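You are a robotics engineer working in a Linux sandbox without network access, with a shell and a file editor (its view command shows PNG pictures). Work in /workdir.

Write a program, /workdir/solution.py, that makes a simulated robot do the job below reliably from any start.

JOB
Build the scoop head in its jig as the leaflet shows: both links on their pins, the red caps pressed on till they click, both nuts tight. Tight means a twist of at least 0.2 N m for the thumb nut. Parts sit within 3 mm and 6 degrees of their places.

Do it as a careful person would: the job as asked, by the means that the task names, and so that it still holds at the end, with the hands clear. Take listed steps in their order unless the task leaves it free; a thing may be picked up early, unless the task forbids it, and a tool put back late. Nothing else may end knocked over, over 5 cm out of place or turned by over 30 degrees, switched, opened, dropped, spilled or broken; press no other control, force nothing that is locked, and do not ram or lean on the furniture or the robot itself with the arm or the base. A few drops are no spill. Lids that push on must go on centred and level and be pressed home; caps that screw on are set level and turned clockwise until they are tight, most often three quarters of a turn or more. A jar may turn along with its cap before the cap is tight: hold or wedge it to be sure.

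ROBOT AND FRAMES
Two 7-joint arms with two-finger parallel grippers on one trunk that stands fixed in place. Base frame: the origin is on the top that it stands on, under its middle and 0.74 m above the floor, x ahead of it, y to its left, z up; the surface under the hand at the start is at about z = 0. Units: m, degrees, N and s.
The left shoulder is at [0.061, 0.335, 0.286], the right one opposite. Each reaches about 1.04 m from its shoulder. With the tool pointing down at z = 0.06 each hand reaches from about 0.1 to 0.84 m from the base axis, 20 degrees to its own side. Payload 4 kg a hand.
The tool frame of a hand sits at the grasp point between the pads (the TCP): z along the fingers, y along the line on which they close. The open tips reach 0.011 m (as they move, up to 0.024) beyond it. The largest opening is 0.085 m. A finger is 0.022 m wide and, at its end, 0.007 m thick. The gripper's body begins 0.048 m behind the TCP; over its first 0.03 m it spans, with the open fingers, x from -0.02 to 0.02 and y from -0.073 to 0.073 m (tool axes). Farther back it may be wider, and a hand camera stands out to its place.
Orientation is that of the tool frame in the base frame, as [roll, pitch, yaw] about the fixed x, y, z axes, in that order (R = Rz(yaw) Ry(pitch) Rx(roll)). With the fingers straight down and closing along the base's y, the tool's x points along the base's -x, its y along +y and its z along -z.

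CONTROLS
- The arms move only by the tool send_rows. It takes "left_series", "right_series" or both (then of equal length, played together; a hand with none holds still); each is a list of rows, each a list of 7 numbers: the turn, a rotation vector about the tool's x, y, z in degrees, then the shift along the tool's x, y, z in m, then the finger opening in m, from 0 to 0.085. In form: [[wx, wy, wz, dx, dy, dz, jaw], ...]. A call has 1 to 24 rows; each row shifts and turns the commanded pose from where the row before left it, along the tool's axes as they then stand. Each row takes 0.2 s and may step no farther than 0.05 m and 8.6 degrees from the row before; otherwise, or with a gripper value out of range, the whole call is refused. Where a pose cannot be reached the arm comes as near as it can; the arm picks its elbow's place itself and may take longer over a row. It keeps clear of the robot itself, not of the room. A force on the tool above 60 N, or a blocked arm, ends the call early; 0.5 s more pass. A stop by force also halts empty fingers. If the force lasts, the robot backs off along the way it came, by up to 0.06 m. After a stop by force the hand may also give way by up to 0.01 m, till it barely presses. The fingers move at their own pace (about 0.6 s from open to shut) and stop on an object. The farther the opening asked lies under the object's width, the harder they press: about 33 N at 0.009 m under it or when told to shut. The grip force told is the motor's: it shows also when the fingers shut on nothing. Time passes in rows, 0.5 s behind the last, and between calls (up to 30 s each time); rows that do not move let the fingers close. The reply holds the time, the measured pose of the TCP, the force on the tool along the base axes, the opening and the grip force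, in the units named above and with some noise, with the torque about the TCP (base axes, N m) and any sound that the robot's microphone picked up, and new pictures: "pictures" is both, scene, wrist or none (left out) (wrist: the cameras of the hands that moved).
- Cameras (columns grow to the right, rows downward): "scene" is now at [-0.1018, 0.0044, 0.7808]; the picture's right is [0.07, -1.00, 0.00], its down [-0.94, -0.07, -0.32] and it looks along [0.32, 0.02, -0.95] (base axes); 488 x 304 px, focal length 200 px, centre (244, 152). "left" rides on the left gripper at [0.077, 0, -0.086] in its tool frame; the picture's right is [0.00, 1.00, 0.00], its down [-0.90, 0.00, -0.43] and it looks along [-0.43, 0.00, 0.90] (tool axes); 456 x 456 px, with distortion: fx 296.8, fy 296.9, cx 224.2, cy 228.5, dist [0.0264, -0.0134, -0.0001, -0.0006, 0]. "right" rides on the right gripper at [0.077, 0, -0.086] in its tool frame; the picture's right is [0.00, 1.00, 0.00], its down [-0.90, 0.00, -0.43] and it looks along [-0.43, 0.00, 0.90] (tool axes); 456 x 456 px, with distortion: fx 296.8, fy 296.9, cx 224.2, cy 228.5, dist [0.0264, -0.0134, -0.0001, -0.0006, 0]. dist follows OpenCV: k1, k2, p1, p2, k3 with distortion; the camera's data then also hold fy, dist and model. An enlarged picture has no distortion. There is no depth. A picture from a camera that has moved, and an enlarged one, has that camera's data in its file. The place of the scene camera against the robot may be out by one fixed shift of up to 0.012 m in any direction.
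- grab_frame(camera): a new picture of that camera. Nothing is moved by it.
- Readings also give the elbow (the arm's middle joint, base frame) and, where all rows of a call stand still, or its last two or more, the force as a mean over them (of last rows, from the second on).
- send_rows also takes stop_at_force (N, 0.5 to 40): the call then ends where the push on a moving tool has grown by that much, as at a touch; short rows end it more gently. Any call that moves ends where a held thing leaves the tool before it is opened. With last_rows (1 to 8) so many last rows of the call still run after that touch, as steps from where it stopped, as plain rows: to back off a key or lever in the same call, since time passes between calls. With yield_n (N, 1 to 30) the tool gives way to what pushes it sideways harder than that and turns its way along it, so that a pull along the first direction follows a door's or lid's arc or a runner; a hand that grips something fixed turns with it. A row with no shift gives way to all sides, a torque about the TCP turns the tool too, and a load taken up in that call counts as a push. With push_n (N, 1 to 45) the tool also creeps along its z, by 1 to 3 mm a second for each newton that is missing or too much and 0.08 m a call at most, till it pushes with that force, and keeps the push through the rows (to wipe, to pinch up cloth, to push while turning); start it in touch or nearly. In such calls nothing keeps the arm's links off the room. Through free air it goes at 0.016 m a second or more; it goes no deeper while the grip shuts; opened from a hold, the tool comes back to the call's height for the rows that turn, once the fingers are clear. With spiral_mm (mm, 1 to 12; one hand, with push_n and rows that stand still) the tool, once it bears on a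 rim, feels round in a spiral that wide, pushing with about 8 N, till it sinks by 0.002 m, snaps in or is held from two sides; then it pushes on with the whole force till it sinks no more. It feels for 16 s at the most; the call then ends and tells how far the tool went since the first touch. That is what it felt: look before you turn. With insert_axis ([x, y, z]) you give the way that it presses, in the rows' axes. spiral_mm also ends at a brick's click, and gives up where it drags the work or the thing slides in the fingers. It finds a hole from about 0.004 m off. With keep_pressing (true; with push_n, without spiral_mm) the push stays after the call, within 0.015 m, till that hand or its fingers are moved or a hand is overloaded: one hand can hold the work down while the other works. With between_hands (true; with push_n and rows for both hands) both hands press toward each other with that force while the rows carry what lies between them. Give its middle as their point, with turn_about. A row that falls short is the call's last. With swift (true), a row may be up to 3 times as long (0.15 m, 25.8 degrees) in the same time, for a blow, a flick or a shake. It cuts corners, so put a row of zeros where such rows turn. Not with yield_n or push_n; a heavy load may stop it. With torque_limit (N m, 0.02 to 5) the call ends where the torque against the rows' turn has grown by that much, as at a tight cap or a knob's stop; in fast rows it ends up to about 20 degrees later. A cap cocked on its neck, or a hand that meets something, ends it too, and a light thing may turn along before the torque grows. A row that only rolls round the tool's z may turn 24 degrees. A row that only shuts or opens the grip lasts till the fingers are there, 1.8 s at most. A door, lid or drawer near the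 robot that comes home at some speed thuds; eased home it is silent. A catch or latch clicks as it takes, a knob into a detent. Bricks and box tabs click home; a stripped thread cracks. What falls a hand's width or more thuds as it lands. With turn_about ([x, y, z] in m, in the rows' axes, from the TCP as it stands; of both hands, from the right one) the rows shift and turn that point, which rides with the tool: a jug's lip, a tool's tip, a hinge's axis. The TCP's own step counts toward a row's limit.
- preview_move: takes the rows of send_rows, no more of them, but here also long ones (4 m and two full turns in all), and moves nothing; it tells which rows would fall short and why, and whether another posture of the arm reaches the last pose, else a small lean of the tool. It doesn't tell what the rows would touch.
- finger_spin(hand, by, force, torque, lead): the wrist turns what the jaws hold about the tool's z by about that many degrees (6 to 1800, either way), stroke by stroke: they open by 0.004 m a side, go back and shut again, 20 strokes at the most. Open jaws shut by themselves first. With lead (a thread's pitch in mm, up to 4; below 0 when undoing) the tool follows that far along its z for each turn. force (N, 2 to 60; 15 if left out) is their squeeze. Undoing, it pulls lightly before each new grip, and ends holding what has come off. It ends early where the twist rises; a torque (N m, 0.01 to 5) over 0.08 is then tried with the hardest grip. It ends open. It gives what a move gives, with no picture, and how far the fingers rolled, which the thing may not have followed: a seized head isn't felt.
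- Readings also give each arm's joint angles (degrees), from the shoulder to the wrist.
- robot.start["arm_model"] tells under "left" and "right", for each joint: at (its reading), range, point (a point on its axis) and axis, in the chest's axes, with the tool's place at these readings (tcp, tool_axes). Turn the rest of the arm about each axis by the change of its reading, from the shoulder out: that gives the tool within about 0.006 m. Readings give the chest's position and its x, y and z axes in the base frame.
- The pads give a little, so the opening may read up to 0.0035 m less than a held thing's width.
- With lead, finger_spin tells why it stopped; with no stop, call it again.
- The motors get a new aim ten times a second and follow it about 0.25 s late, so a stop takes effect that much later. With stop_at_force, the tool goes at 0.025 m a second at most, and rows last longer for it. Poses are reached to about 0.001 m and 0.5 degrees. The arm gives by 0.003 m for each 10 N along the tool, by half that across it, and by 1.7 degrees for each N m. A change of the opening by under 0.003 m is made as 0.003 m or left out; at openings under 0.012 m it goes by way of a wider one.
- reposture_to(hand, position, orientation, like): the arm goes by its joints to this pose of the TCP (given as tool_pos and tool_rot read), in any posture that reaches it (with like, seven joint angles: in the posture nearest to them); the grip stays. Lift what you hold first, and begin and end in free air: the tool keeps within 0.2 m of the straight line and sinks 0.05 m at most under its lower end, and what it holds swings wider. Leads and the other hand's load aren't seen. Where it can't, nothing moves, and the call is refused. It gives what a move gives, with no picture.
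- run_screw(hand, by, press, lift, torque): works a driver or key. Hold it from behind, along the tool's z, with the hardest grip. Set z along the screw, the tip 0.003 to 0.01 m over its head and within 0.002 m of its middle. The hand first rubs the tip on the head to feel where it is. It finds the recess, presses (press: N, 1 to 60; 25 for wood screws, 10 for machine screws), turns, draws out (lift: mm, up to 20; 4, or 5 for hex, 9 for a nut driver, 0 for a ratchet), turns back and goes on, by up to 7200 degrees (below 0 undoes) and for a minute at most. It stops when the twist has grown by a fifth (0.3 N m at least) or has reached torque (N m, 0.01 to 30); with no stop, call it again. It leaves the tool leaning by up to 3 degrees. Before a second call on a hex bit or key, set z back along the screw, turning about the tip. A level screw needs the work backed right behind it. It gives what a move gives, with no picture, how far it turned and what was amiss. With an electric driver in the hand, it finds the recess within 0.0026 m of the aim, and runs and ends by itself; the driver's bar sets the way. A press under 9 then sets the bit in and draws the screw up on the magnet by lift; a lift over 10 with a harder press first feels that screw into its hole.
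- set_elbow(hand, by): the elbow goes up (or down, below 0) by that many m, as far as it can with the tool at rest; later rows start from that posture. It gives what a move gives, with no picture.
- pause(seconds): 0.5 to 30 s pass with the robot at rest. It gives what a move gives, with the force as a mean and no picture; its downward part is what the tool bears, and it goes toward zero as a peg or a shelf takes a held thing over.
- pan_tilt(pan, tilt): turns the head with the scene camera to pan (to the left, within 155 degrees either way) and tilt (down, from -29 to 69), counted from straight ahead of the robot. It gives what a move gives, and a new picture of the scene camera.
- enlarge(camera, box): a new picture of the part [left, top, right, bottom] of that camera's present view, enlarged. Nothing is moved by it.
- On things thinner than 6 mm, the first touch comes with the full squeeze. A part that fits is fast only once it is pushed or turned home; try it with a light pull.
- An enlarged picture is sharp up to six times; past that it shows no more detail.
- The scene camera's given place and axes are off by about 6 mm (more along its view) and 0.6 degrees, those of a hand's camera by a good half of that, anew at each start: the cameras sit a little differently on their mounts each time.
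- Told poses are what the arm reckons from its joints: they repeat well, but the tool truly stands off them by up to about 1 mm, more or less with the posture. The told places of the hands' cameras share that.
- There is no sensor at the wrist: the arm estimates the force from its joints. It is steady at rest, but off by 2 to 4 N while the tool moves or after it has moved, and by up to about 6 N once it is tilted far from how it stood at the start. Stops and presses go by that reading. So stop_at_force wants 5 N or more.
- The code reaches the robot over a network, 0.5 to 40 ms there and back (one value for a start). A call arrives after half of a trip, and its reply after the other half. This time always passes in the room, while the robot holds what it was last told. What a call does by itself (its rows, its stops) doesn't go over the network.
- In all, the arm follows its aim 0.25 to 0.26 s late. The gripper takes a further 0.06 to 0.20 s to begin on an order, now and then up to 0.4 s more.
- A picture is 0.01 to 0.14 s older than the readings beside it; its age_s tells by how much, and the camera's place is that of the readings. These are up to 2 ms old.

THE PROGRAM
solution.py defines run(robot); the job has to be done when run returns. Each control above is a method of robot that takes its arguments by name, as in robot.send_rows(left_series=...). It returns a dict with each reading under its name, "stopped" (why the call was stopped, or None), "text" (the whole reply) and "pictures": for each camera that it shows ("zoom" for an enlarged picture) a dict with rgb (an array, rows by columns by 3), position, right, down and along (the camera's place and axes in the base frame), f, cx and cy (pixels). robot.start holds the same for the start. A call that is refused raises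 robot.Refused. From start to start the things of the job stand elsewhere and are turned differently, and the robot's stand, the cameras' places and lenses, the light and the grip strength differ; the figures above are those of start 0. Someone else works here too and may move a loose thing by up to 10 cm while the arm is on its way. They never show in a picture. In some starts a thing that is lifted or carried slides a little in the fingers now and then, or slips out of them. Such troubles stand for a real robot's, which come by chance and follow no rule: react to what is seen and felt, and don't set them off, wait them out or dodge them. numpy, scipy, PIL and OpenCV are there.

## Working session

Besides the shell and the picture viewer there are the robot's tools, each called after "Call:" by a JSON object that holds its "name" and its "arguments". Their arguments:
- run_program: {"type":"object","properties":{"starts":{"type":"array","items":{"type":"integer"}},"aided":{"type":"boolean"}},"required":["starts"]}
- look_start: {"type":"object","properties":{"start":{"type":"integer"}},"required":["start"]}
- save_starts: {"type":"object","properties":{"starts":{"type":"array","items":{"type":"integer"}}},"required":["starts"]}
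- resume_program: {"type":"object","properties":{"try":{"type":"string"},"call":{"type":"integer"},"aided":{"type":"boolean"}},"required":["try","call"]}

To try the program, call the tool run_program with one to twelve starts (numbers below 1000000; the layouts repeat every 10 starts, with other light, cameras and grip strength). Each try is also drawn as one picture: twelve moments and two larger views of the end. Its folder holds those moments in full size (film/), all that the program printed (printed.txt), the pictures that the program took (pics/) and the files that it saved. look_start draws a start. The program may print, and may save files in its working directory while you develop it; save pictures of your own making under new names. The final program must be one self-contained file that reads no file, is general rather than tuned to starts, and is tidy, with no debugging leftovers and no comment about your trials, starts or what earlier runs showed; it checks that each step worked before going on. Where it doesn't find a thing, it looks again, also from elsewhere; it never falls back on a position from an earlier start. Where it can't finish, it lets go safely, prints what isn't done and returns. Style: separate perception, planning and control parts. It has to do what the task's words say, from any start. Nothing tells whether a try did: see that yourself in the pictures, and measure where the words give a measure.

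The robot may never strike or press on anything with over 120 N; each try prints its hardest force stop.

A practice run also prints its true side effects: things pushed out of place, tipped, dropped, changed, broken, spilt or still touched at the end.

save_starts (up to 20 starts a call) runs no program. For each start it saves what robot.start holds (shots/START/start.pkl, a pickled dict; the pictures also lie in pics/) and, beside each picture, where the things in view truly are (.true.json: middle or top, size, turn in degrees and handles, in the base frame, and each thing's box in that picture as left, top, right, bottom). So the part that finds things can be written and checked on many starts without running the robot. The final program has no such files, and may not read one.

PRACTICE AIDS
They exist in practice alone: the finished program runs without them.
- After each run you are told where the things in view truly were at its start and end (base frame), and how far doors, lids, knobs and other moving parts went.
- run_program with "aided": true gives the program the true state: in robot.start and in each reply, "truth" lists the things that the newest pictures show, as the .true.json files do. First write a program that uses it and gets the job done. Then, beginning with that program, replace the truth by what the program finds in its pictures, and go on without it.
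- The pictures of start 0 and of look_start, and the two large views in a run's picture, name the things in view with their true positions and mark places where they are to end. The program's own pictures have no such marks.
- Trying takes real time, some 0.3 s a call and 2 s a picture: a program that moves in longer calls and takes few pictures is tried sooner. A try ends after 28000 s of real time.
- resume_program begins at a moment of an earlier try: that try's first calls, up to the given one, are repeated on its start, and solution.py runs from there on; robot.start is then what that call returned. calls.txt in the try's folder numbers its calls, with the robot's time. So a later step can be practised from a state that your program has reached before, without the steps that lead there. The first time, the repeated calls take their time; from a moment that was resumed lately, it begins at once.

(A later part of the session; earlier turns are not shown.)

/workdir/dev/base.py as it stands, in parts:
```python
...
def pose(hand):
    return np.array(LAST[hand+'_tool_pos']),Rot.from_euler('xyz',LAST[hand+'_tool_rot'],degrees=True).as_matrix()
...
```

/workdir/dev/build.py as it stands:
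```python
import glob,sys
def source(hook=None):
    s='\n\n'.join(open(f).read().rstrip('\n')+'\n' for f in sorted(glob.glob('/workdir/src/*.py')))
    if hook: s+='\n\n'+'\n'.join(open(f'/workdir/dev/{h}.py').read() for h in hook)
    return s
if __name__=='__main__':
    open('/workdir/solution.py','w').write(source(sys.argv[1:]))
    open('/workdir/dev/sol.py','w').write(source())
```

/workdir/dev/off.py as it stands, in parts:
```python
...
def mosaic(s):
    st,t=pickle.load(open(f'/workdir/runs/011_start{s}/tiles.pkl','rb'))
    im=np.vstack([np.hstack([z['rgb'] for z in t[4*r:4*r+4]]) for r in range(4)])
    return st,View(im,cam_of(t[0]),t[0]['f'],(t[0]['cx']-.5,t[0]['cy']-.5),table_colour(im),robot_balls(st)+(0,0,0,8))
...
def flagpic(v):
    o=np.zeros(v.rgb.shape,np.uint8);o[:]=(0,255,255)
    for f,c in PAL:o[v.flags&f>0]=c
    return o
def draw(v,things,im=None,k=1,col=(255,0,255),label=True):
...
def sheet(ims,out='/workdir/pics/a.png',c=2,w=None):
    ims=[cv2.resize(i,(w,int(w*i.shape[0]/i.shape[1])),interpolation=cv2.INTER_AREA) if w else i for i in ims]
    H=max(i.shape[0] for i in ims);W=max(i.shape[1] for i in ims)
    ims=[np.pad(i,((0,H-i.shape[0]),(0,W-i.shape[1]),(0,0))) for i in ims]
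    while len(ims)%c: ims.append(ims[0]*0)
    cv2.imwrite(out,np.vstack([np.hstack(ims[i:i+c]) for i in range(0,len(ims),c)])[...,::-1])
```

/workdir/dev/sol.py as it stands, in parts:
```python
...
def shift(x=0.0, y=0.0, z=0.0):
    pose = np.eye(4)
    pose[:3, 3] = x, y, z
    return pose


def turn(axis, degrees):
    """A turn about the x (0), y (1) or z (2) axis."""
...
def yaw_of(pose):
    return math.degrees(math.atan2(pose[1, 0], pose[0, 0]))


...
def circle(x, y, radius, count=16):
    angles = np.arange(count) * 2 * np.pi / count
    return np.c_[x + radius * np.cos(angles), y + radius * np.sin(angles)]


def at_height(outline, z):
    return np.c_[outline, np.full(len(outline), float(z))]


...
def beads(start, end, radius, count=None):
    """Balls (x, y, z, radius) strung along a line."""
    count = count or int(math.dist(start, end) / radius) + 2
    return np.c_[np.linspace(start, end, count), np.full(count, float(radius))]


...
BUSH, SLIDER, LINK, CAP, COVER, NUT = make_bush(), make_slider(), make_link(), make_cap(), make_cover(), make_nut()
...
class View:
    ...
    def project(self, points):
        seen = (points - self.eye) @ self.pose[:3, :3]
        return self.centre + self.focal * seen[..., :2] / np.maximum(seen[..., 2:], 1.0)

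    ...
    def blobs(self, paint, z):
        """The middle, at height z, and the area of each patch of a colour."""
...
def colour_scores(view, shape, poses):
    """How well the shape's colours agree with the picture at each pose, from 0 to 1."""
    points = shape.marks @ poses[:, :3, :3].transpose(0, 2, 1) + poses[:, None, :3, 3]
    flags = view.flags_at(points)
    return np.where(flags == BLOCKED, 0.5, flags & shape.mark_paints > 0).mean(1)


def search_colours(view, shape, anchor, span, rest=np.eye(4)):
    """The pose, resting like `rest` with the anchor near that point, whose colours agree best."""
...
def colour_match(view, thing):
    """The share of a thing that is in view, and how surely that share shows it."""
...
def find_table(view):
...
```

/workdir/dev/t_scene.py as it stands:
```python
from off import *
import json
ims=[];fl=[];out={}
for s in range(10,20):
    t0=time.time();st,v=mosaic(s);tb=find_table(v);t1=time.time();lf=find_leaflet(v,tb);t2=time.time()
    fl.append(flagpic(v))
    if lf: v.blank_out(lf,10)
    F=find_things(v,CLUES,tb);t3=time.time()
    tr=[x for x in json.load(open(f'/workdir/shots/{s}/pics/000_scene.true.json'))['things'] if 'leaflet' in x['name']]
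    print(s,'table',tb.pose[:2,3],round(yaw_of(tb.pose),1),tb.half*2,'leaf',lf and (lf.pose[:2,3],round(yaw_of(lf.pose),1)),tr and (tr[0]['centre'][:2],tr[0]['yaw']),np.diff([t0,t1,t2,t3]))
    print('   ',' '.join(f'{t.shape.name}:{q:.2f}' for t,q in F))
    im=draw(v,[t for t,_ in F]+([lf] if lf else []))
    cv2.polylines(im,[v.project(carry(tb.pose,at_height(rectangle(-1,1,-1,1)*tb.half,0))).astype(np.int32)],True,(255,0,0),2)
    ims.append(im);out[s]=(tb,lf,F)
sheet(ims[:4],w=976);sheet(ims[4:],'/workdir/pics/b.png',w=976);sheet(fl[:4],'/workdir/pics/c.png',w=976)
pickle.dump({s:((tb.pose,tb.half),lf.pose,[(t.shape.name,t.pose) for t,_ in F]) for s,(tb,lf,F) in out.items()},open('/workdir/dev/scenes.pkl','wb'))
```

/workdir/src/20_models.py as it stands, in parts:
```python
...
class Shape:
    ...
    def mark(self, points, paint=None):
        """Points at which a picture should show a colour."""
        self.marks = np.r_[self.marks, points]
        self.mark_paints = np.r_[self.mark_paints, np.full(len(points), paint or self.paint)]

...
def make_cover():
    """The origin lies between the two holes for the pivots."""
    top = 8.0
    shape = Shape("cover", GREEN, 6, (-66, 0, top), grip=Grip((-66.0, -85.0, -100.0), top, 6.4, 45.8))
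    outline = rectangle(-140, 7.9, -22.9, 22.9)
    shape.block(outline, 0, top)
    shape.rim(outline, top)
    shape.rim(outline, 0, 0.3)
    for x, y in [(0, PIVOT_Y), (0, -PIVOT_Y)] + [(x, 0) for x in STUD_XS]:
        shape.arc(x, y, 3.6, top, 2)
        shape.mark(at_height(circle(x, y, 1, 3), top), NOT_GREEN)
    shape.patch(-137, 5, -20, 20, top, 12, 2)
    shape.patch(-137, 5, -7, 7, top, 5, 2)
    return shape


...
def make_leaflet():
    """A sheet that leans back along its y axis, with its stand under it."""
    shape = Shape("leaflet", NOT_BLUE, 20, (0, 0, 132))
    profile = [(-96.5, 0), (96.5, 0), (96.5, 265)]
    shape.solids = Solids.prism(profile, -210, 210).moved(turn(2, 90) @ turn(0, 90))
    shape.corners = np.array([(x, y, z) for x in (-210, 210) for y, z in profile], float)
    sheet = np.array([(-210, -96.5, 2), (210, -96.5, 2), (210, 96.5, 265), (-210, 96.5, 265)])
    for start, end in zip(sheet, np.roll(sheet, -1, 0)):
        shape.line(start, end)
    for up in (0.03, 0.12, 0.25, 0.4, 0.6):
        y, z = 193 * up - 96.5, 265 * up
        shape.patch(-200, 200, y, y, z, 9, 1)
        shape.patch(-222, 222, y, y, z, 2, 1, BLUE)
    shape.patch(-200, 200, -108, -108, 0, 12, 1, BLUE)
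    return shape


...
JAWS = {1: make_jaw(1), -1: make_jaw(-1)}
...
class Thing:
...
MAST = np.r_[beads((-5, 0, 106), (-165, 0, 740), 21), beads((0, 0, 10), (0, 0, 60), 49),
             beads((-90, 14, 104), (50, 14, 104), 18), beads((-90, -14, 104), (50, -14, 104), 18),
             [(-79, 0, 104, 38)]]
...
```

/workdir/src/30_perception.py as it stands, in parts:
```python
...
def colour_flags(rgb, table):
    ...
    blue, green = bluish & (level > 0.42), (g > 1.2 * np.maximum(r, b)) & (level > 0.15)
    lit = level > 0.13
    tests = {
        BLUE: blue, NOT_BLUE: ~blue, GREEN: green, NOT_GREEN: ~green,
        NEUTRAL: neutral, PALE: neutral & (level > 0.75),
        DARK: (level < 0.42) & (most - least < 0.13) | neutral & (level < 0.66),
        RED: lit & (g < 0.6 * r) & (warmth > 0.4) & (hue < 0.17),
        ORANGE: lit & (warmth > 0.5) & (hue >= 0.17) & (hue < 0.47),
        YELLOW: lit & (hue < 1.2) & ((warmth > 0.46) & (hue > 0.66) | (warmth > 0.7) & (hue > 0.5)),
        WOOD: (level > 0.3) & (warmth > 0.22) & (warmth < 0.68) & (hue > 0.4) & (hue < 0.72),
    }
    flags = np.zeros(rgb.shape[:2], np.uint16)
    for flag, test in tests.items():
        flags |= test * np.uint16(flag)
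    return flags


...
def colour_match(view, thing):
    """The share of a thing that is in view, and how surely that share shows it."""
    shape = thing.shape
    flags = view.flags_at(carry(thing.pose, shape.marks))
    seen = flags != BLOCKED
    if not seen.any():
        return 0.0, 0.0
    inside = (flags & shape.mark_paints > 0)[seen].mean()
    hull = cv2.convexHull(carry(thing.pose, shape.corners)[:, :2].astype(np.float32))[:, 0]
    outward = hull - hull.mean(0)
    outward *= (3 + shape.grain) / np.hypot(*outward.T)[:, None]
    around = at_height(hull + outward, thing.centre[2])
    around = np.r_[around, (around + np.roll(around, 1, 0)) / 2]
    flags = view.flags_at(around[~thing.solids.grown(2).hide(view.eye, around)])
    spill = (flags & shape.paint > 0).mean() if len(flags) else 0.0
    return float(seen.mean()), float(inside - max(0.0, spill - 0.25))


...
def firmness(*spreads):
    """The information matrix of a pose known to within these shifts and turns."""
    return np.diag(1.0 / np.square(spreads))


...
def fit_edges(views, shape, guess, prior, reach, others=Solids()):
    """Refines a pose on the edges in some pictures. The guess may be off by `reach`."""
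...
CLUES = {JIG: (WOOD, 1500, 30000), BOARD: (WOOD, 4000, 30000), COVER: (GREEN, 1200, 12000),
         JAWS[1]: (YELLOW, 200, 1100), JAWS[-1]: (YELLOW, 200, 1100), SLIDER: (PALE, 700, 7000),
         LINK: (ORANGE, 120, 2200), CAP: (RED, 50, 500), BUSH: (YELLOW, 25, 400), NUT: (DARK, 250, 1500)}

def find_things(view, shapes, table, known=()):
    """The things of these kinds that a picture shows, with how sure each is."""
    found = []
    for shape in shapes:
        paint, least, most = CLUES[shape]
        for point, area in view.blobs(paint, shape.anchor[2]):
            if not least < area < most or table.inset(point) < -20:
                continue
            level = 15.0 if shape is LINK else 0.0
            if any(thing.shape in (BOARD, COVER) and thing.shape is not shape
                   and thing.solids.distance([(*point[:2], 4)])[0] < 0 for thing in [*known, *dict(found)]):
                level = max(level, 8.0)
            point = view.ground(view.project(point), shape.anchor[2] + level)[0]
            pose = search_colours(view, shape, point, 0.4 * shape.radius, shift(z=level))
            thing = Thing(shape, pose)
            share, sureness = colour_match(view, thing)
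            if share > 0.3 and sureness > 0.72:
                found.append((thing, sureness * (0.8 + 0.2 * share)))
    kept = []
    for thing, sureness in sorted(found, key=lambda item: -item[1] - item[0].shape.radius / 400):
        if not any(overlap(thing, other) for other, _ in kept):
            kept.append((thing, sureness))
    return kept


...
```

View /workdir/pics/a.png

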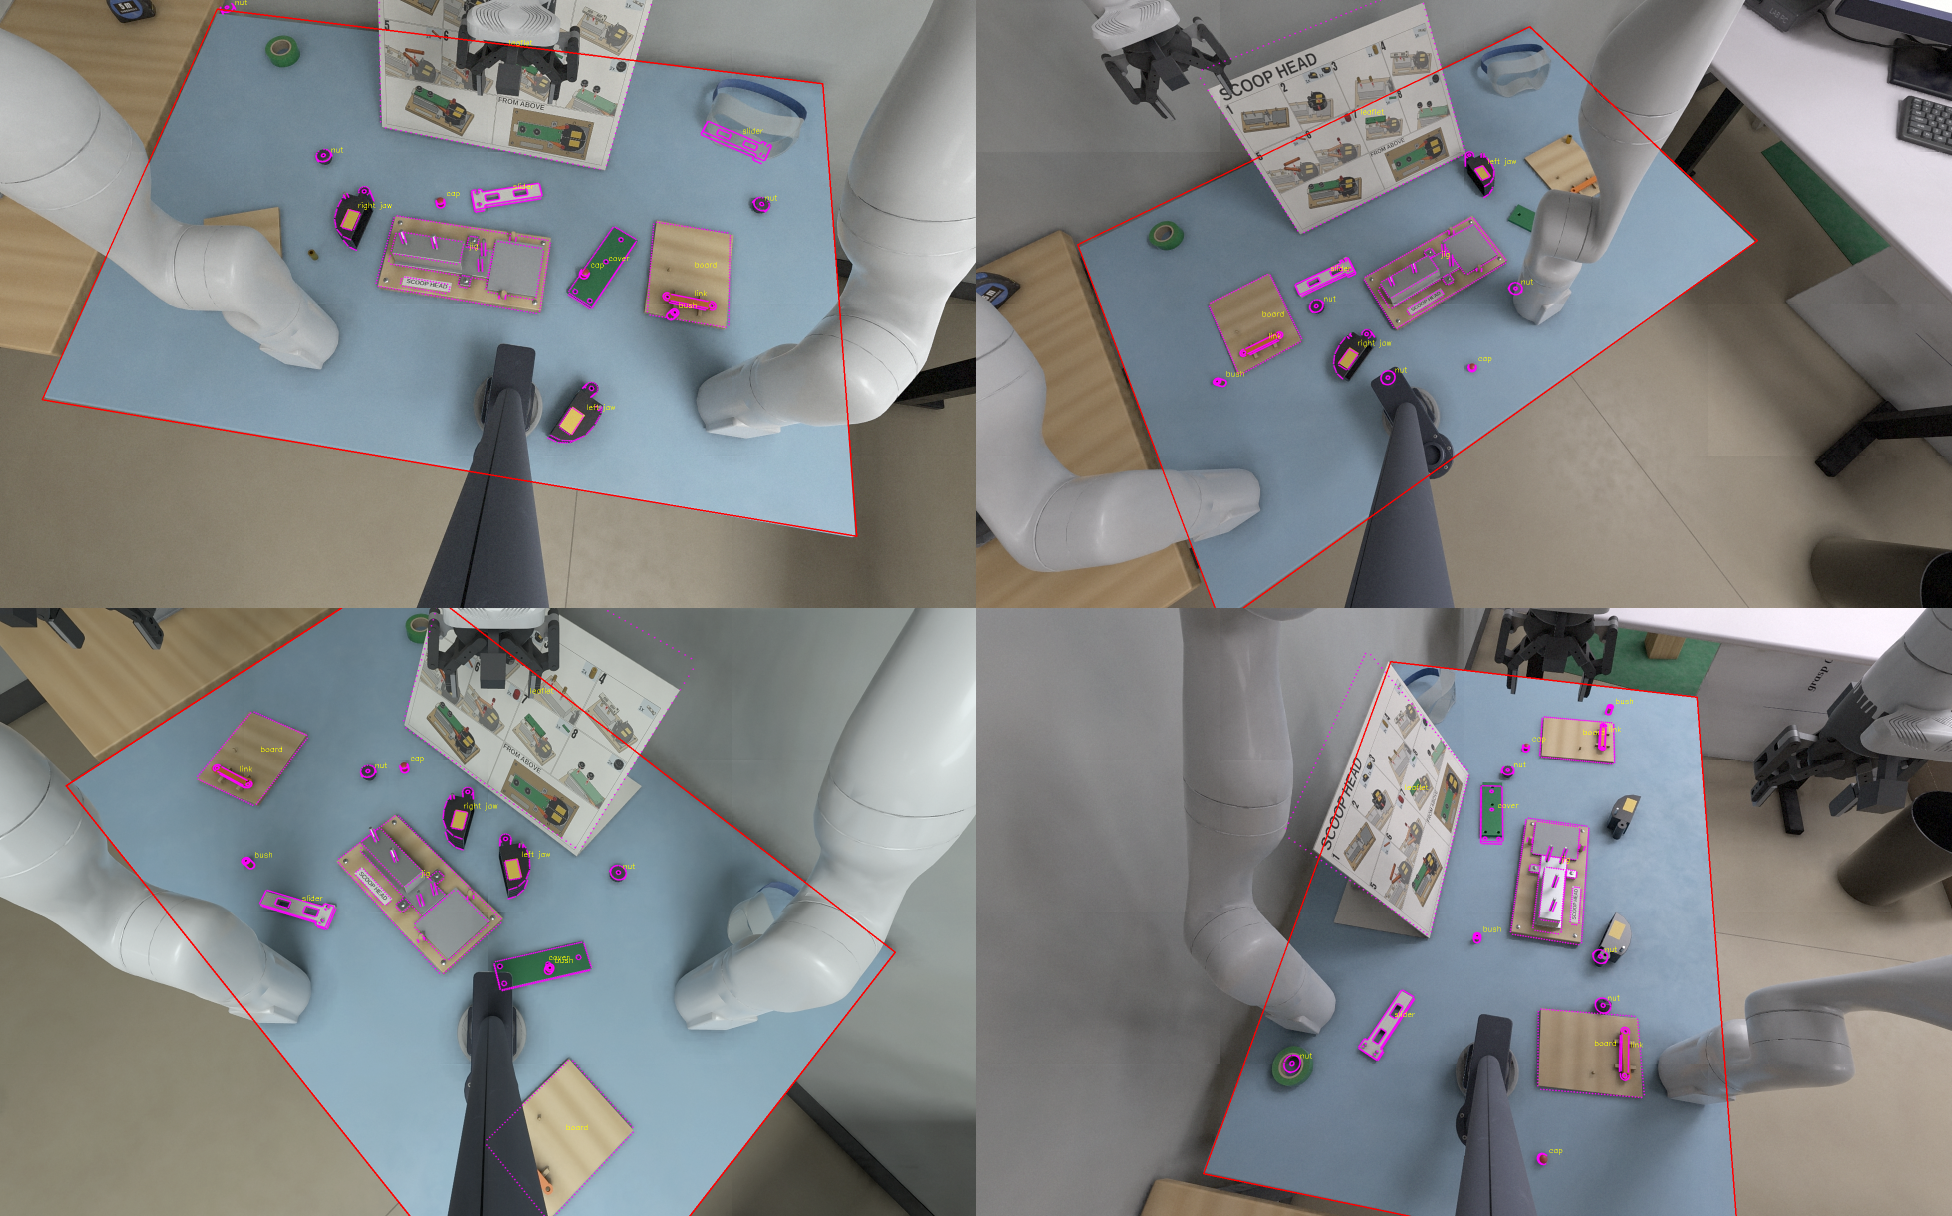

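View /workdir/pics/c.png

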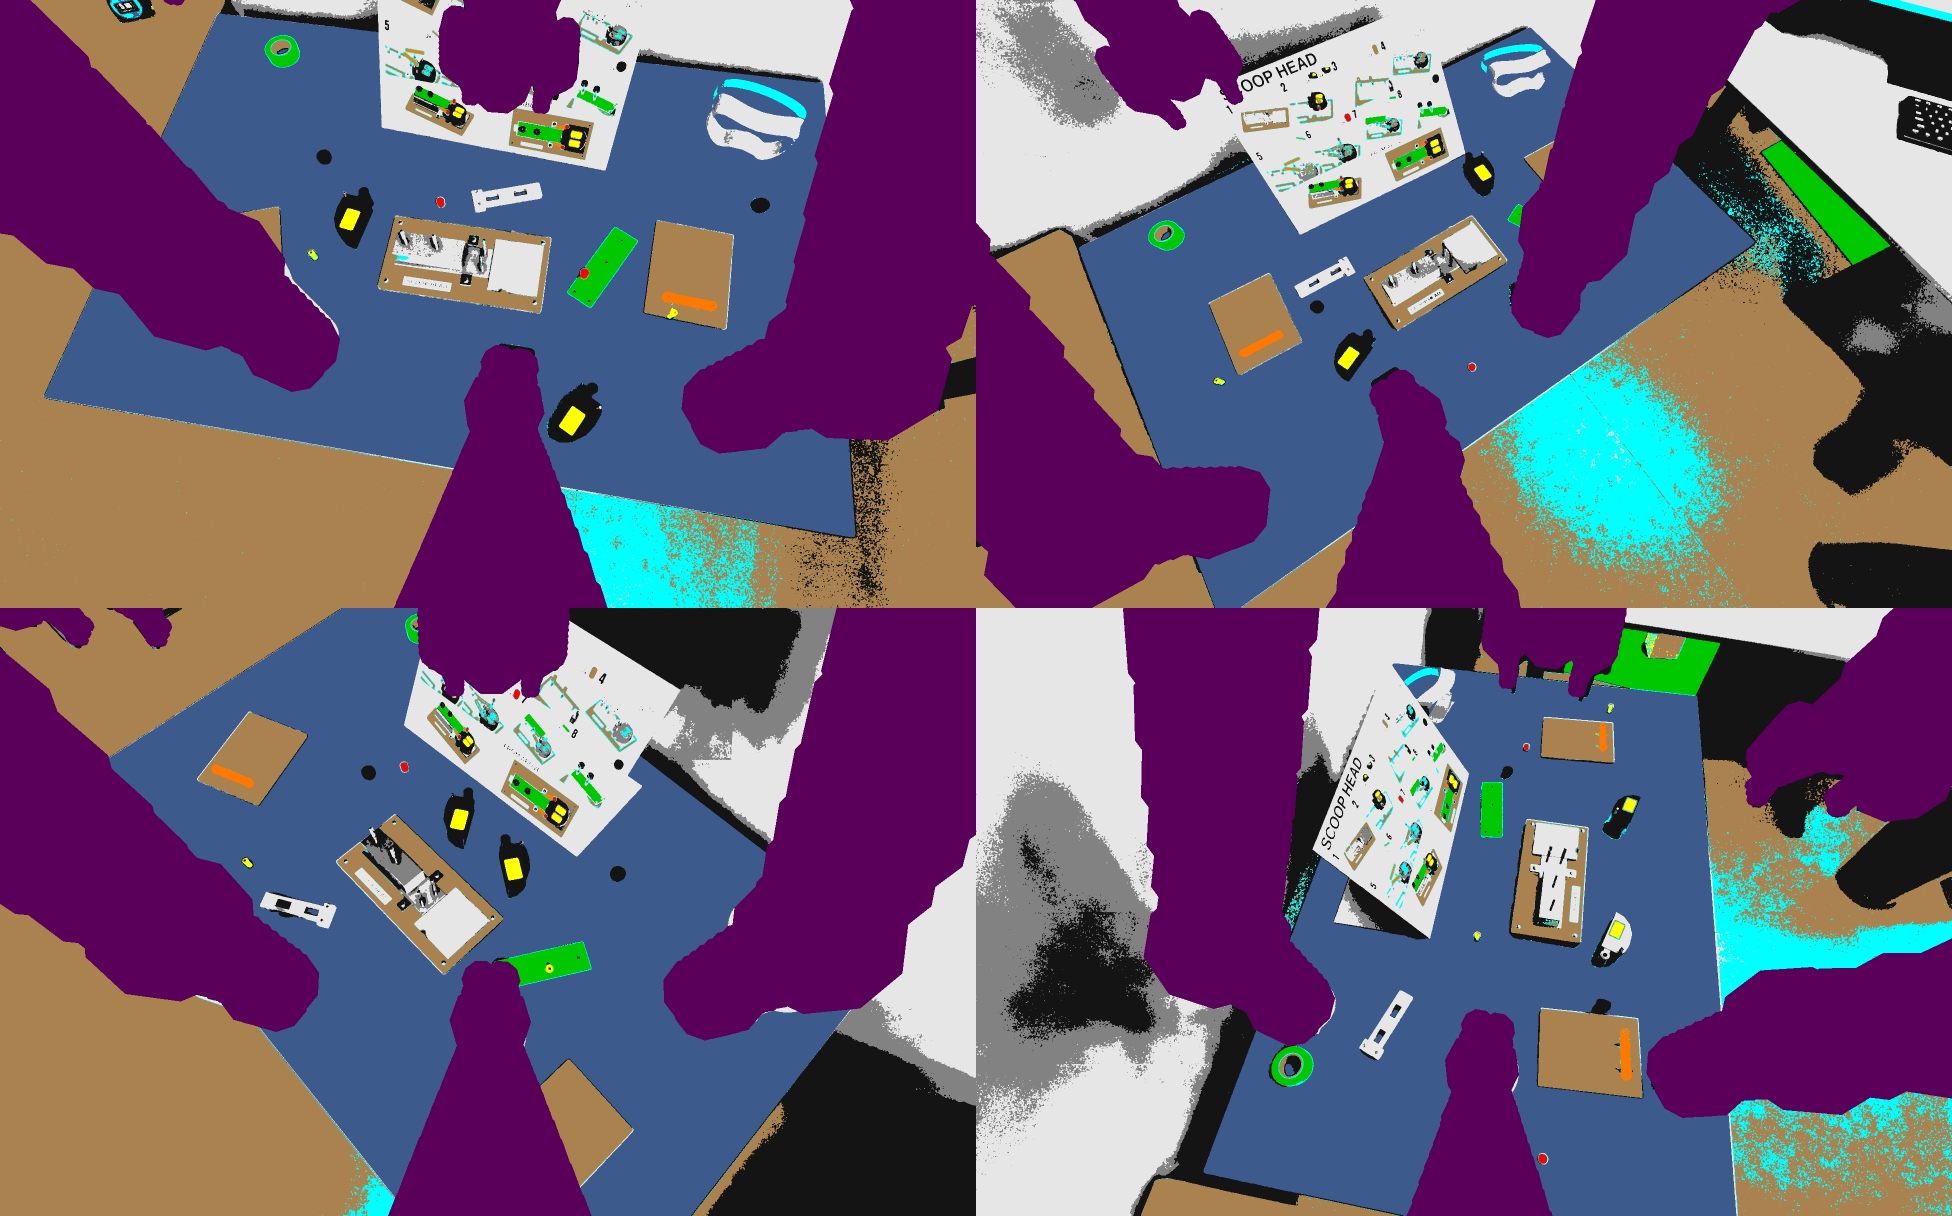

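```bash
cd /workdir; python3 - <<'E'
import re
p='src/20_models.py';s=open(p).read()
s=s.replace('''    profile = [(-96.5, 0), (96.5, 0), (96.5, 265)]''','''    profile = [(-96.5, 0), (100, 0), (48, 267), (38, 267)]''')
s=s.replace('''(210, 96.5, 265), (-210, 96.5, 265)])''','''(210, 38, 265), (-210, 38, 265)])''')
s=s.replace("y, z = 193 * up - 96.5, 265 * up","y, z = 134.5 * up - 96.5, 265 * up")
s=s.replace("shape.mark(at_height(circle(x, y, 1, 3), top), NOT_GREEN)","shape.mark([(x, y, top)] * 2, NOT_GREEN | DARK)")
s=s.replace("beads((-90, 14, 104), (50, 14, 104), 18), beads((-90, -14, 104), (50, -14, 104), 18),","beads((-90, 14, 106), (57, 14, 106), 18), beads((-90, -14, 106), (57, -14, 106), 18),")
open(p,'w').write(s)
E
python3 dev/build.py; cd dev; python3 - <<'E'
from off import *
st,v=mosaic(13);tb=find_table(v)
for p,a in v.blobs(YELLOW,40):
    if a>150 and abs(p[1]+200)<60:
        for sh in JAWS.values():
            T=search_colours(v,sh,p,.4*sh.radius);print(p,a,colour_match(v,Thing(sh,T)),colour_scores(v,sh,T[None]),yaw_of(T))
E
```

```text
[ 564.9 -222.9   40. ] 480.02933717428147 (1.0, 0.7984848484848486) [0.9] -16.84407937862153
[ 564.9 -222.9   40. ] 480.02933717428147 (1.0, 0.3913043478260869) [0.8] -16.84407937862153
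[ 276.3 -204.2   40. ] 473.7931851378902 (1.0, 0.6533333333333333) [0.7] -19.61146583524555
[ 276.3 -204.2   40. ] 473.7931851378902 (1.0, 0.6717391304347826) [0.9] -22.378852291869563
```

```bash
cd /workdir/dev; python3 - <<'E'
from off import *
st,v=mosaic(13);tb=find_table(v);Ts=[]
for p,a in v.blobs(YELLOW,40):
    if a>150 and abs(p[1]+200)<60:
        Ts.append(max((Thing(sh,search_colours(v,sh,p,.4*sh.radius)) for sh in JAWS.values()),key=lambda t:colour_match(v,t)[1]))
ims=[]
for t in Ts:
    u=v.project(t.centre).astype(int);sl=np.s_[(u[1]-70)*4:(u[1]+70)*4,(u[0]-60)*4:(u[0]+60)*4]
    ims+=[draw(v,[t],k=4)[sl],cv2.resize(flagpic(v),None,fx=4,fy=4,interpolation=0)[sl]]
sheet(ims,c=4,w=360)
E
```

```text
(no output)
```

View /workdir/pics/a.png

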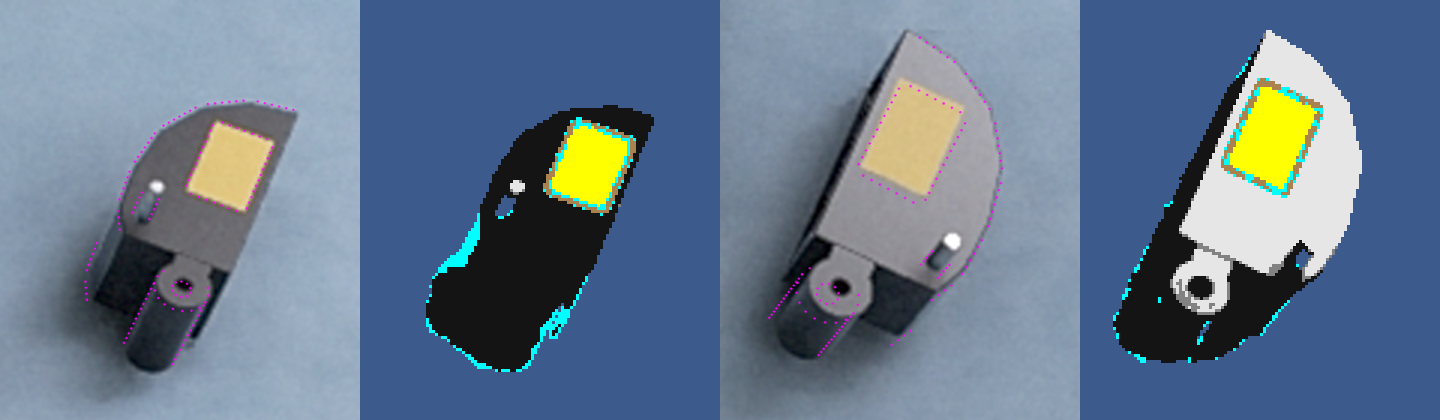

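```bash
cd /workdir; python3 - <<'E'
p='src/30_perception.py';s=open(p).read()
s=s.replace("((warmth > 0.46) & (hue > 0.66) | (warmth > 0.7) & (hue > 0.5))","(warmth > 0.36) & (hue > np.maximum(0.5, 0.86 - 0.45 * warmth))")
s=s.replace("(flags & shape.paint > 0).mean() if len(flags)","(flags & CLUES[shape][0] > 0).mean() if len(flags)")
old=s[s.index("            thing = Thing(shape, pose)\n"):s.index("    kept = []")]
new='''            if min(np.subtract(colour_match(view, Thing(shape, pose)), (0.3, 0.6))) < 0:
                continue
            fit = settle(view, shape, pose)
            share, sureness = colour_match(view, Thing(shape, fit.pose))
            print(shape,np.round([share,sureness,fit.support],2),fit.pose[:3,3].round())#DBG
            if share > 0.3 and sureness > 0.7 and fit.support > 0.35:
                found.append((Thing(shape, fit.pose), sureness + fit.support + 0.2 * share))
'''
s=s.replace(old,new)
s=s.replace('''def find_things(''','''def settle(view, shape, pose):
    """Fits a thing that lies about there. The cover is tried both ways round."""
    guesses = [pose]
    if shape is COVER:
        guesses.append(pose @ shift(*shape.centre) @ turn(2, 180) @ shift(*-shape.centre))
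    prior = firmness(5, 5, 1.5, 0.5, 0.5, 3 if shape.symmetry else 0.1)
    return max((fit_edges([view], shape, guess, prior, shape.grain) for guess in guesses),
               key=lambda fit: fit.support)


def find_things(''')
open(p,'w').write(s)
E
python3 dev/build.py; cd dev; python3 t_scene.py | awk '/table/{print; next} /^  /{print; next} {printf "%s; ", $0}' | sed 's/  */ /g' | cut -c1-1100
```

```text
jig [1. 1. 0.9] [234. 63. -2.]; board [1. 0.6 0.8] [236. 143. 2.]; board [1. 1. 1.] [ 270. -278. -1.]; cover [1. 1. 1.] [ 203. -103. -0.]; left jaw [1. 0.9 0.8] [327. 282. 0.]; left jaw [1. 1. 0.9] [ 48. -126. -1.]; right jaw [1. 1. 0.9] [327. 281. -1.]; right jaw [1. 0.8 0.7] [ 48. -126. -0.]; slider [1. 0.8 0.2] [ 526. -405. -0.]; slider [1. 1. 1.] [356. 90. -0.]; slider [1. 0.7 0.3] [234. 110. -0.]; slider [1. 0.6 0.2] [225. -22. 0.]; slider [1. 0.6 0.4] [206. 191. 0.]; link [1. 1. 1.] [ 213. -272. 15.]; cap [1. 1. 1.] [343. 155. -0.]; cap [1. 1. 1.] [ 240. -103. 8.]; bush [1. 0.8 0.9] [212. 349. -1.]; bush [1. 1. 1.] [ 188. -246. 8.]; nut [1. 0.9 0.3] [716. 655. -0.]; nut [1. 1. 0.8] [402. 377. -0.]; nut [1. 1. 0.8] [ 411. -396. 0.]; nut [1. 0.5 0.4] [260. 87. -0.]; 10 table [313.4 85.5] -91.0 [1218.9 808.7] leaf (array([566.2, 73.8]), -95.4) ([0.559, 0.092], -94.0) [0.2 0.3 0.8]
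 jig:2.07 board:2.16 cover:2.14 slider:2.17 left jaw:2.15 link:2.16 right jaw:2.07 cap:2.18 cap:2.16 bush:2.13 nut:2.05 nut:1.97 bush:1.82
jig [1. 1. 0.9] [ 237. -224. 0.]; board [1. 0.6 0.8] [ 239. -145. 3.]; board [1. 1. 1.] [344. 168. -2.]; left jaw [0.9 1. 1. ] [ 427. -403. 0.]; left jaw [1. 0.8 0.7] [185. -10. -0.]; right jaw [1. 0.8 0.4] [ 423. -423. -0.]; right jaw [1. 1. 1.] [184. -11. -0.]; slider [1. 0.7 0.1] [ 273. -265. 0.]; slider [1. 1. 1.] [351. -44. 0.]; slider [1. 0.6 0.4] [232. -92. -0.]; slider [1. 0.5 0.5] [ 205. -186. 0.]; link [1. 1. 0.6] [284. 169. 15.]; cap [1. 1. 0.9] [ 27. -143. -0.]; bush [1. 0.9 0.9] [267. 269. -0.]; nut [1. 0.7 0.4] [ 211. -202. -0.]; nut [0.5 0.7 0.3] [ 112. -304. 0.]; nut [1. 1. 0.8] [299. 48. -0.]; 11 table [ 318.7 -199.1] -179.6 [ 814.3 1227.2] leaf (array([ 559.9, -204.3]), -88.9) ([0.554, -0.211], -93.0) [0.1 0.4 0.8]
 jig:2.10 board:2.20 slider:2.17 left jaw:2.14 right jaw:2.13 cap:2.09 nut:2.05 bush:2.01 link:1.84
jig [1. 1. 0.9] [199. 103. -2.]; board [1. 1. 1.] [484. 449. -3.]; board [0.5 1. 1. ] [-151. -99. -1.]; cover [0.7 1. 0.7] [ 81. -17. -1.]; left jaw [1. 0.8 0.7] [393. 46. 0.]; left jaw [1. 1. 1.] [303. -20. -0.]; right jaw [1. 1. 0.9] [393. 45. -0.]; right jaw [1. 0.8 0.7] [303. -20. -0.]; slider [1. 0.9 1. ] [173. 272. -0.]; link [1. 1. 0.4] [428. 467. 15.]; cap [1. 1. 0.9] [465. 166. -0.]; bush [1. 0.9 0.9] [264. 417. -0.]; bush [1. 0.9 1. ] [ 86. -90. 8.]; nut [1. 1. 0.9] [447. 229. -0.]; nut [1. 1. 0.8] [ 254. -210. -0.]; nut [1. 0.6 0.5] [242. 93. -0.]; nut [1. 0.6 0.4] [178. 343. 0.]; 12 table [273. 65.2] -44.7 [ 804.2 1217.8] leaf (array([504.2, -47.2]), -130.4) ([0.514, -0.047], -131.0) [0.1 0.4 0.8]
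 jig:2.08 board:2.19 board:2.10 left jaw:2.16 slider:2.15 right jaw:2.08 cap:2.13 nut:2.08 bush:2.07 nut:2.05 cover:1.83 bush:1.99 link:1.60
jig [0.8 0.6 0.2] [1032. 197. -0.]; jig [1. 0.9 0.6] [414. -81. -2.]; board [1. 1. 0.8] [ 770. -111. -1.]; board [1. 0.6 0.8] [341. -83. -1.]; board [1. 1. 0.7] [ 64. -176. -7.]; cover [1. 0.5 0.5] [463. 54. 1.]; left jaw [1. 1. 0.9] [ 511. -208. -1.]; left jaw [1. 0.7 0.6] [ 224. -185. -1.]; right jaw [1. 0.7 0.6] [ 511. -205. -0.]; right jaw [1. 1. 0.8] [ 224. -184. -1.]; slider [1. 0.8 0.2] [931. 230. -0.]; slider [1. 0.8 0.3] [ 298. -115. -0.]; slider [1. 1. 0.9] [ 3. 185. -1.]; link [1. 1. 0.7] [ 769. -166. 15.]; link [1. 1. 0.6] [ 65. -229. 14.]; cap [1. 0.7 0.9] [724. 6. -0.]; cap [1. 1. 0.8] [-108. -112. -0.]; bush [1. 0.8 0.8] [ 877. -180. -0.]; bush [1. 0.9 0.9] [233. 43. -0.]; nut [1. 1. 0.7] [639. 39. -0.]; nut [1. 0.7 0.5] [ 228. -180. 0.]; nut [1. 1. 0.6] [ 141. -191. 0.]; nut [1. 0.7 0.5] [-42. 304. 0.]; 13 table [377.7 -4.3] -90.0 [ 787.4 1186.5] leaf (array([430.2, 225.1]), -0.5) ([0.436, 0.238], -1.0) [0.1 0.4 1. ]
 slider:2.11 left jaw:2.08 board:1.93 board:1.89 right jaw:2.00 jig:1.67 cap:1.96 link:1.85 bush:1.93 link:1.78 nut:1.82 cap:1.83 nut:1.76 bush:1.74 nut:1.40
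jig [1. 1. 0.9] [ 216. -131. -2.]; board [1. 0.6 0.8] [216. -60. 2.]; board [1. 0.9 1. ] [226. 288. -4.]; cover [1. 1. 0.8] [ 350. -250. -0.]; left jaw [1. 1. 0.9] [ 195. -328. -0.]; left jaw [0.7 0.9 0.8] [ 98. -12. 1.]; right jaw [1. 0.8 0.3] [ 199. -311. 0.]; right jaw [0.9 0.9 0.8] [114. 101. -0.]; slider [1. 0.7 0.1] [ 606. -545. -0.]; slider [1. 0.6 0.4] [211. 5. -0.]; slider [1. 1. 1.] [136. 168. -1.]; link [1. 1. 0.7] [168. 279. 15.]; cap [1. 1. 1.] [ 157. -331. -0.]; cap [1. 1. 0.9] [290. 81. -0.]; bush [1. 0.8 0.7] [ 212. -273. -0.]; bush [1. 0.7 0.8] [343. 93. -0.]; nut [1. 0.6 0.5] [594. 338. 0.]; nut [1. 0.6 0.3] [ 178. -214. -0.]; nut [1. 0.8 0.2] [ 185. -214. 0.]; nut [1. 1. 0.9] [297. 261. -0.]; 14 table [ 292.7 -102.5] 90.8 [1217.8 801.5] leaf (array([514.9, 16.6]), -81.2) ([0.526, 0.019], -82.0) [0.1 0.4 0.9]
 jig:2.08 board:2.11 slider:2.20 left jaw:2.14 cap:2.18 cover:1.95 right jaw:1.96 nut:2.08 cap:2.09 link:1.86 bush:1.71
jig [1. 1. 0.9] [ 236. -228. -0.]; board [1. 0.6 0.8] [ 238. -158. 3.]; board [1. 1. 1.] [372. 187. -2.]; cover [0.8 1. 0.9] [ 204. -392. -0.]; left jaw [1. 0.8 0.8] [170. 94. -0.]; right jaw [1. 1. 1.] [169. 93. -1.]; slider [1. 0.7 0.2] [ 560. -611. -0.]; slider [1. 0.6 0.1] [ 204. -289. 0.]; slider [1. 0.6 0.4] [230. -95. -0.]; slider [1. 1. 1.] [303. -35. -0.]; slider [1. 0.5 0.5] [ 204. -189. 0.]; link [1. 1. 0.9] [317. 206. 15.]; cap [1. 1. 1.] [ 360. -338. -0.]; cap [1. 1. 1.] [175. 285. -0.]; bush [1. 0.8 1. ] [ 92. 206. -1.]; nut [1. 0.6 0.5] [ 274. -205. -0.]; nut [0.6 1. 0.4] [ 36. -512. 0.]; nut [1. 1. 0.8] [399. 138. 8.]; 15 table [ 318.2 -201.2] -180.0 [ 812.2 1226. ] leaf (array([ 537.6, -143.3]), -98.2) ([0.528, -0.14], -98.0) [0.1 0.4 0.9]
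 jig:2.11 board:2.17 slider:2.19 right jaw:2.15 cover:2.10 link:2.13 cap:2.20 cap:2.16 nut:2.04 bush:1.97 nut:1.54
jig [1. 1. 0.7] [ 307. -198. -3.]; board [1. 1. 0.8] [ 556. -499. -2.]; board [1. 0.6 0.8] [ 253. -144. 2.]; board [1. 1. 0.8] [119. 148. -5.]; cover [1. 0.9 0.8] [ 421. -387. -2.]; cover [0.4 0.4 0.2] [263. 495. 0.]; left jaw [1. 1. 0.9] [ 301. -399. -1.]; left jaw [1. 0.8 0.8] [ 197. -240. -1.]; right jaw [1. 0.8 0.7] [ 300. -398. -0.]; right jaw [1. 0.9 0.9] [ 200. -241. -2.]; slider [1. 0.6 0.2] [ 294. -194. 0.]; slider [1. 0.8 0.3] [ 231. -108. 0.]; slider [1. 0.6 0.5] [ 205. -141. 0.]; slider [0.9 1. 0.9] [ 83. -138. -1.]; link [1. 1. 0.9] [ 500. -512. 15.]; link [1. 1. 0.9] [ 80. 105. 14.]; cap [1. 1. 1.] [ 645. -238. -0.]; cap [1. 1. 1.] [144. -33. -0.]; bush [1. 0.8 0.9] [ 422. -294. -0.]; bush [1. 0.9 1. ] [186. -2. -1.]; nut [1. 0.6 0.3] [ 970. -194. 0.]; nut [1. 1. 0.8] [ 483. -326. 8.]; nut [0.8 0.6 0.5] [252. 408. -0.]; nut [1. 1. 0.9] [162. 40. -0.]; nut [0.4 0.9 0.3] [ 45. -272. 0.]; nut [0.5 0.9 0.5] [ 11. 398. -0.]; 16 table [ 338.5 -118.7] 134.8 [1205.3 798.4] leaf (array([542.3, -2.2]), -34.2) ([0.553, -0.012], -34.0) [0.1 0.4 1. ]
 board:2.05 jig:1.92 board:2.04 slider:2.13 cap:2.20 left jaw:2.05 link:2.10 cover:1.98 link:2.07 right jaw:2.02 cap:2.14 nut:2.06 bush:2.05 nut:2.03 bush:1.89 nut:1.54
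jig [1. 1. 0.7] [ 233. -222. -2.]; board [1. 0.6 0.8] [ 236. -154. -1.]; board [1. 1. 1.] [257. 223. -1.]; cover [1. 1. 0.7] [ 365. -248. -1.]; left jaw [1. 0.8 0.7] [370. 16. 0.]; right jaw [1. 1. 0.9] [369. 13. -0.]; slider [1. 0.5 0.5] [200. -96. 0.]; slider [0.9 1. 1. ] [112. 8. -0.]; link [1. 1. 0.6] [201. 208. 15.]; cap [1. 1. 0.9] [ 461. -484. -0.]; cap [1. 1. 0.7] [266. 150. 0.]; bush [1. 0.9 0.5] [412. 35. -0.]; bush [0.9 0.9 0.7] [ 187. -370. 0.]; bush [0.4 0.6 0.5] [232. 422. -0.]; nut [0.5 1. 0.4] [ 102. -295. -0.]; nut [1. 1. 0.9] [ 68. 181. 0.]; 17 table [ 311.8 -187.2] 90.0 [1210.4 804.1] leaf (array([ 547.2, -144.6]), -89.5) ([0.539, -0.148], -90.0) [0.1 0.4 0.7]
 board:2.15 slider:2.16 jig:1.90 right jaw:2.08 nut:2.09 cover:1.92 cap:2.01 cap:1.90 link:1.75 bush:1.74 bush:1.64 nut:1.53
jig [1. 1. 0.8] [ 216. -115. -3.]; board [1. 1. 0.9] [314. 327. -4.]; board [1. 0.6 0.8] [218. -44. 1.]; cover [0.9 1. 1. ] [ 143. -348. -2.]; left jaw [1. 1. 0.9] [ 224. -261. -1.]; left jaw [1. 0.8 0.8] [ 19. -78. -1.]; right jaw [1. 0.9 0.7] [ 223. -262. -1.]; right jaw [1. 0.9 0.9] [ 23. -76. -2.]; slider [0.8 0.7 0.2] [ 603. -508. 0.]; slider [0.9 0.5 0.2] [ 582. -538. 0.]; slider [1. 1. 1.] [376. 115. -1.]; slider [1. 0.5 0.5] [183. 8. -0.]; link [1. 1. 0.6] [262. 298. 15.]; cap [1. 1. 1.] [ 312. -355. -0.]; cap [1. 1. 1.] [237. 167. -0.]; bush [1. 0.8 0.9] [ 323. -287. -0.]; bush [1. 0.8 1. ] [118. 21. -1.]; nut [1. 1. 0.8] [ 392. -192. -0.]; nut [1. 0.8 0.1] [ 188. -197. 0.]; nut [1. 1. 0.9] [119. 168. -0.]; 18 table [292.9 -83.6] 89.9 [1212.2 797.4] leaf (array([ 541.4, -159.3]), -90.3) ([0.549, -0.17], -90.0) [0.1 0.4 0.9]
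 board:2.14 jig:1.98 slider:2.20 cover:2.15 left jaw:2.09 cap:2.20 right jaw:2.07 cap:2.16 nut:2.13 nut:2.02 bush:1.99 bush:1.95 link:1.81
jig [1. 1. 0.9] [225. 71. -2.]; board [1. 1. 0.9] [ 230. -298. -4.]; cover [0.6 0.5 0.4] [604. 633. 0.]; cover [1. 1. 0.8] [260. -75. 0.]; left jaw [1. 0.8 0.8] [360. 222. -0.]; left jaw [1. 0.9 0.9] [126. 72. -1.]; right jaw [1. 1. 0.9] [361. 222. -1.]; right jaw [1. 0.8 0.8] [126. 72. -0.]; slider [1. 1. 0.9] [404. 382. 0.]; slider [1. 0.6 0.5] [191. 197. -0.]; link [1. 1. 0.9] [ 173. -301. 14.]; cap [1. 1. 0.9] [323. 331. -0.]; cap [1. 1. 1.] [ 431. -213. -0.]; bush [1. 0.7 1. ] [136. 314. -0.]; bush [1. 0.7 0.9] [ 120. -172. -0.]; nut [1. 1. 0.9] [223. 345. -0.]; nut [1. 0.6 0.6] [262. 97. -0.]; nut [1. 1. 0.8] [ 308. -347. 0.]; 19 table [302.5 103.6] -0.0 [ 802.3 1213.6] leaf (array([564.3, 97.5]), -83.8) ([0.565, 0.1], -84.0) [0.1 0.4 0.9]
 jig:2.07 board:2.07 slider:2.12 right jaw:2.11 cover:2.02 link:2.09 cap:2.14 cap:2.14 left jaw:1.99 nut:2.08 nut:2.04 bush:1.87 bush:1.78
```

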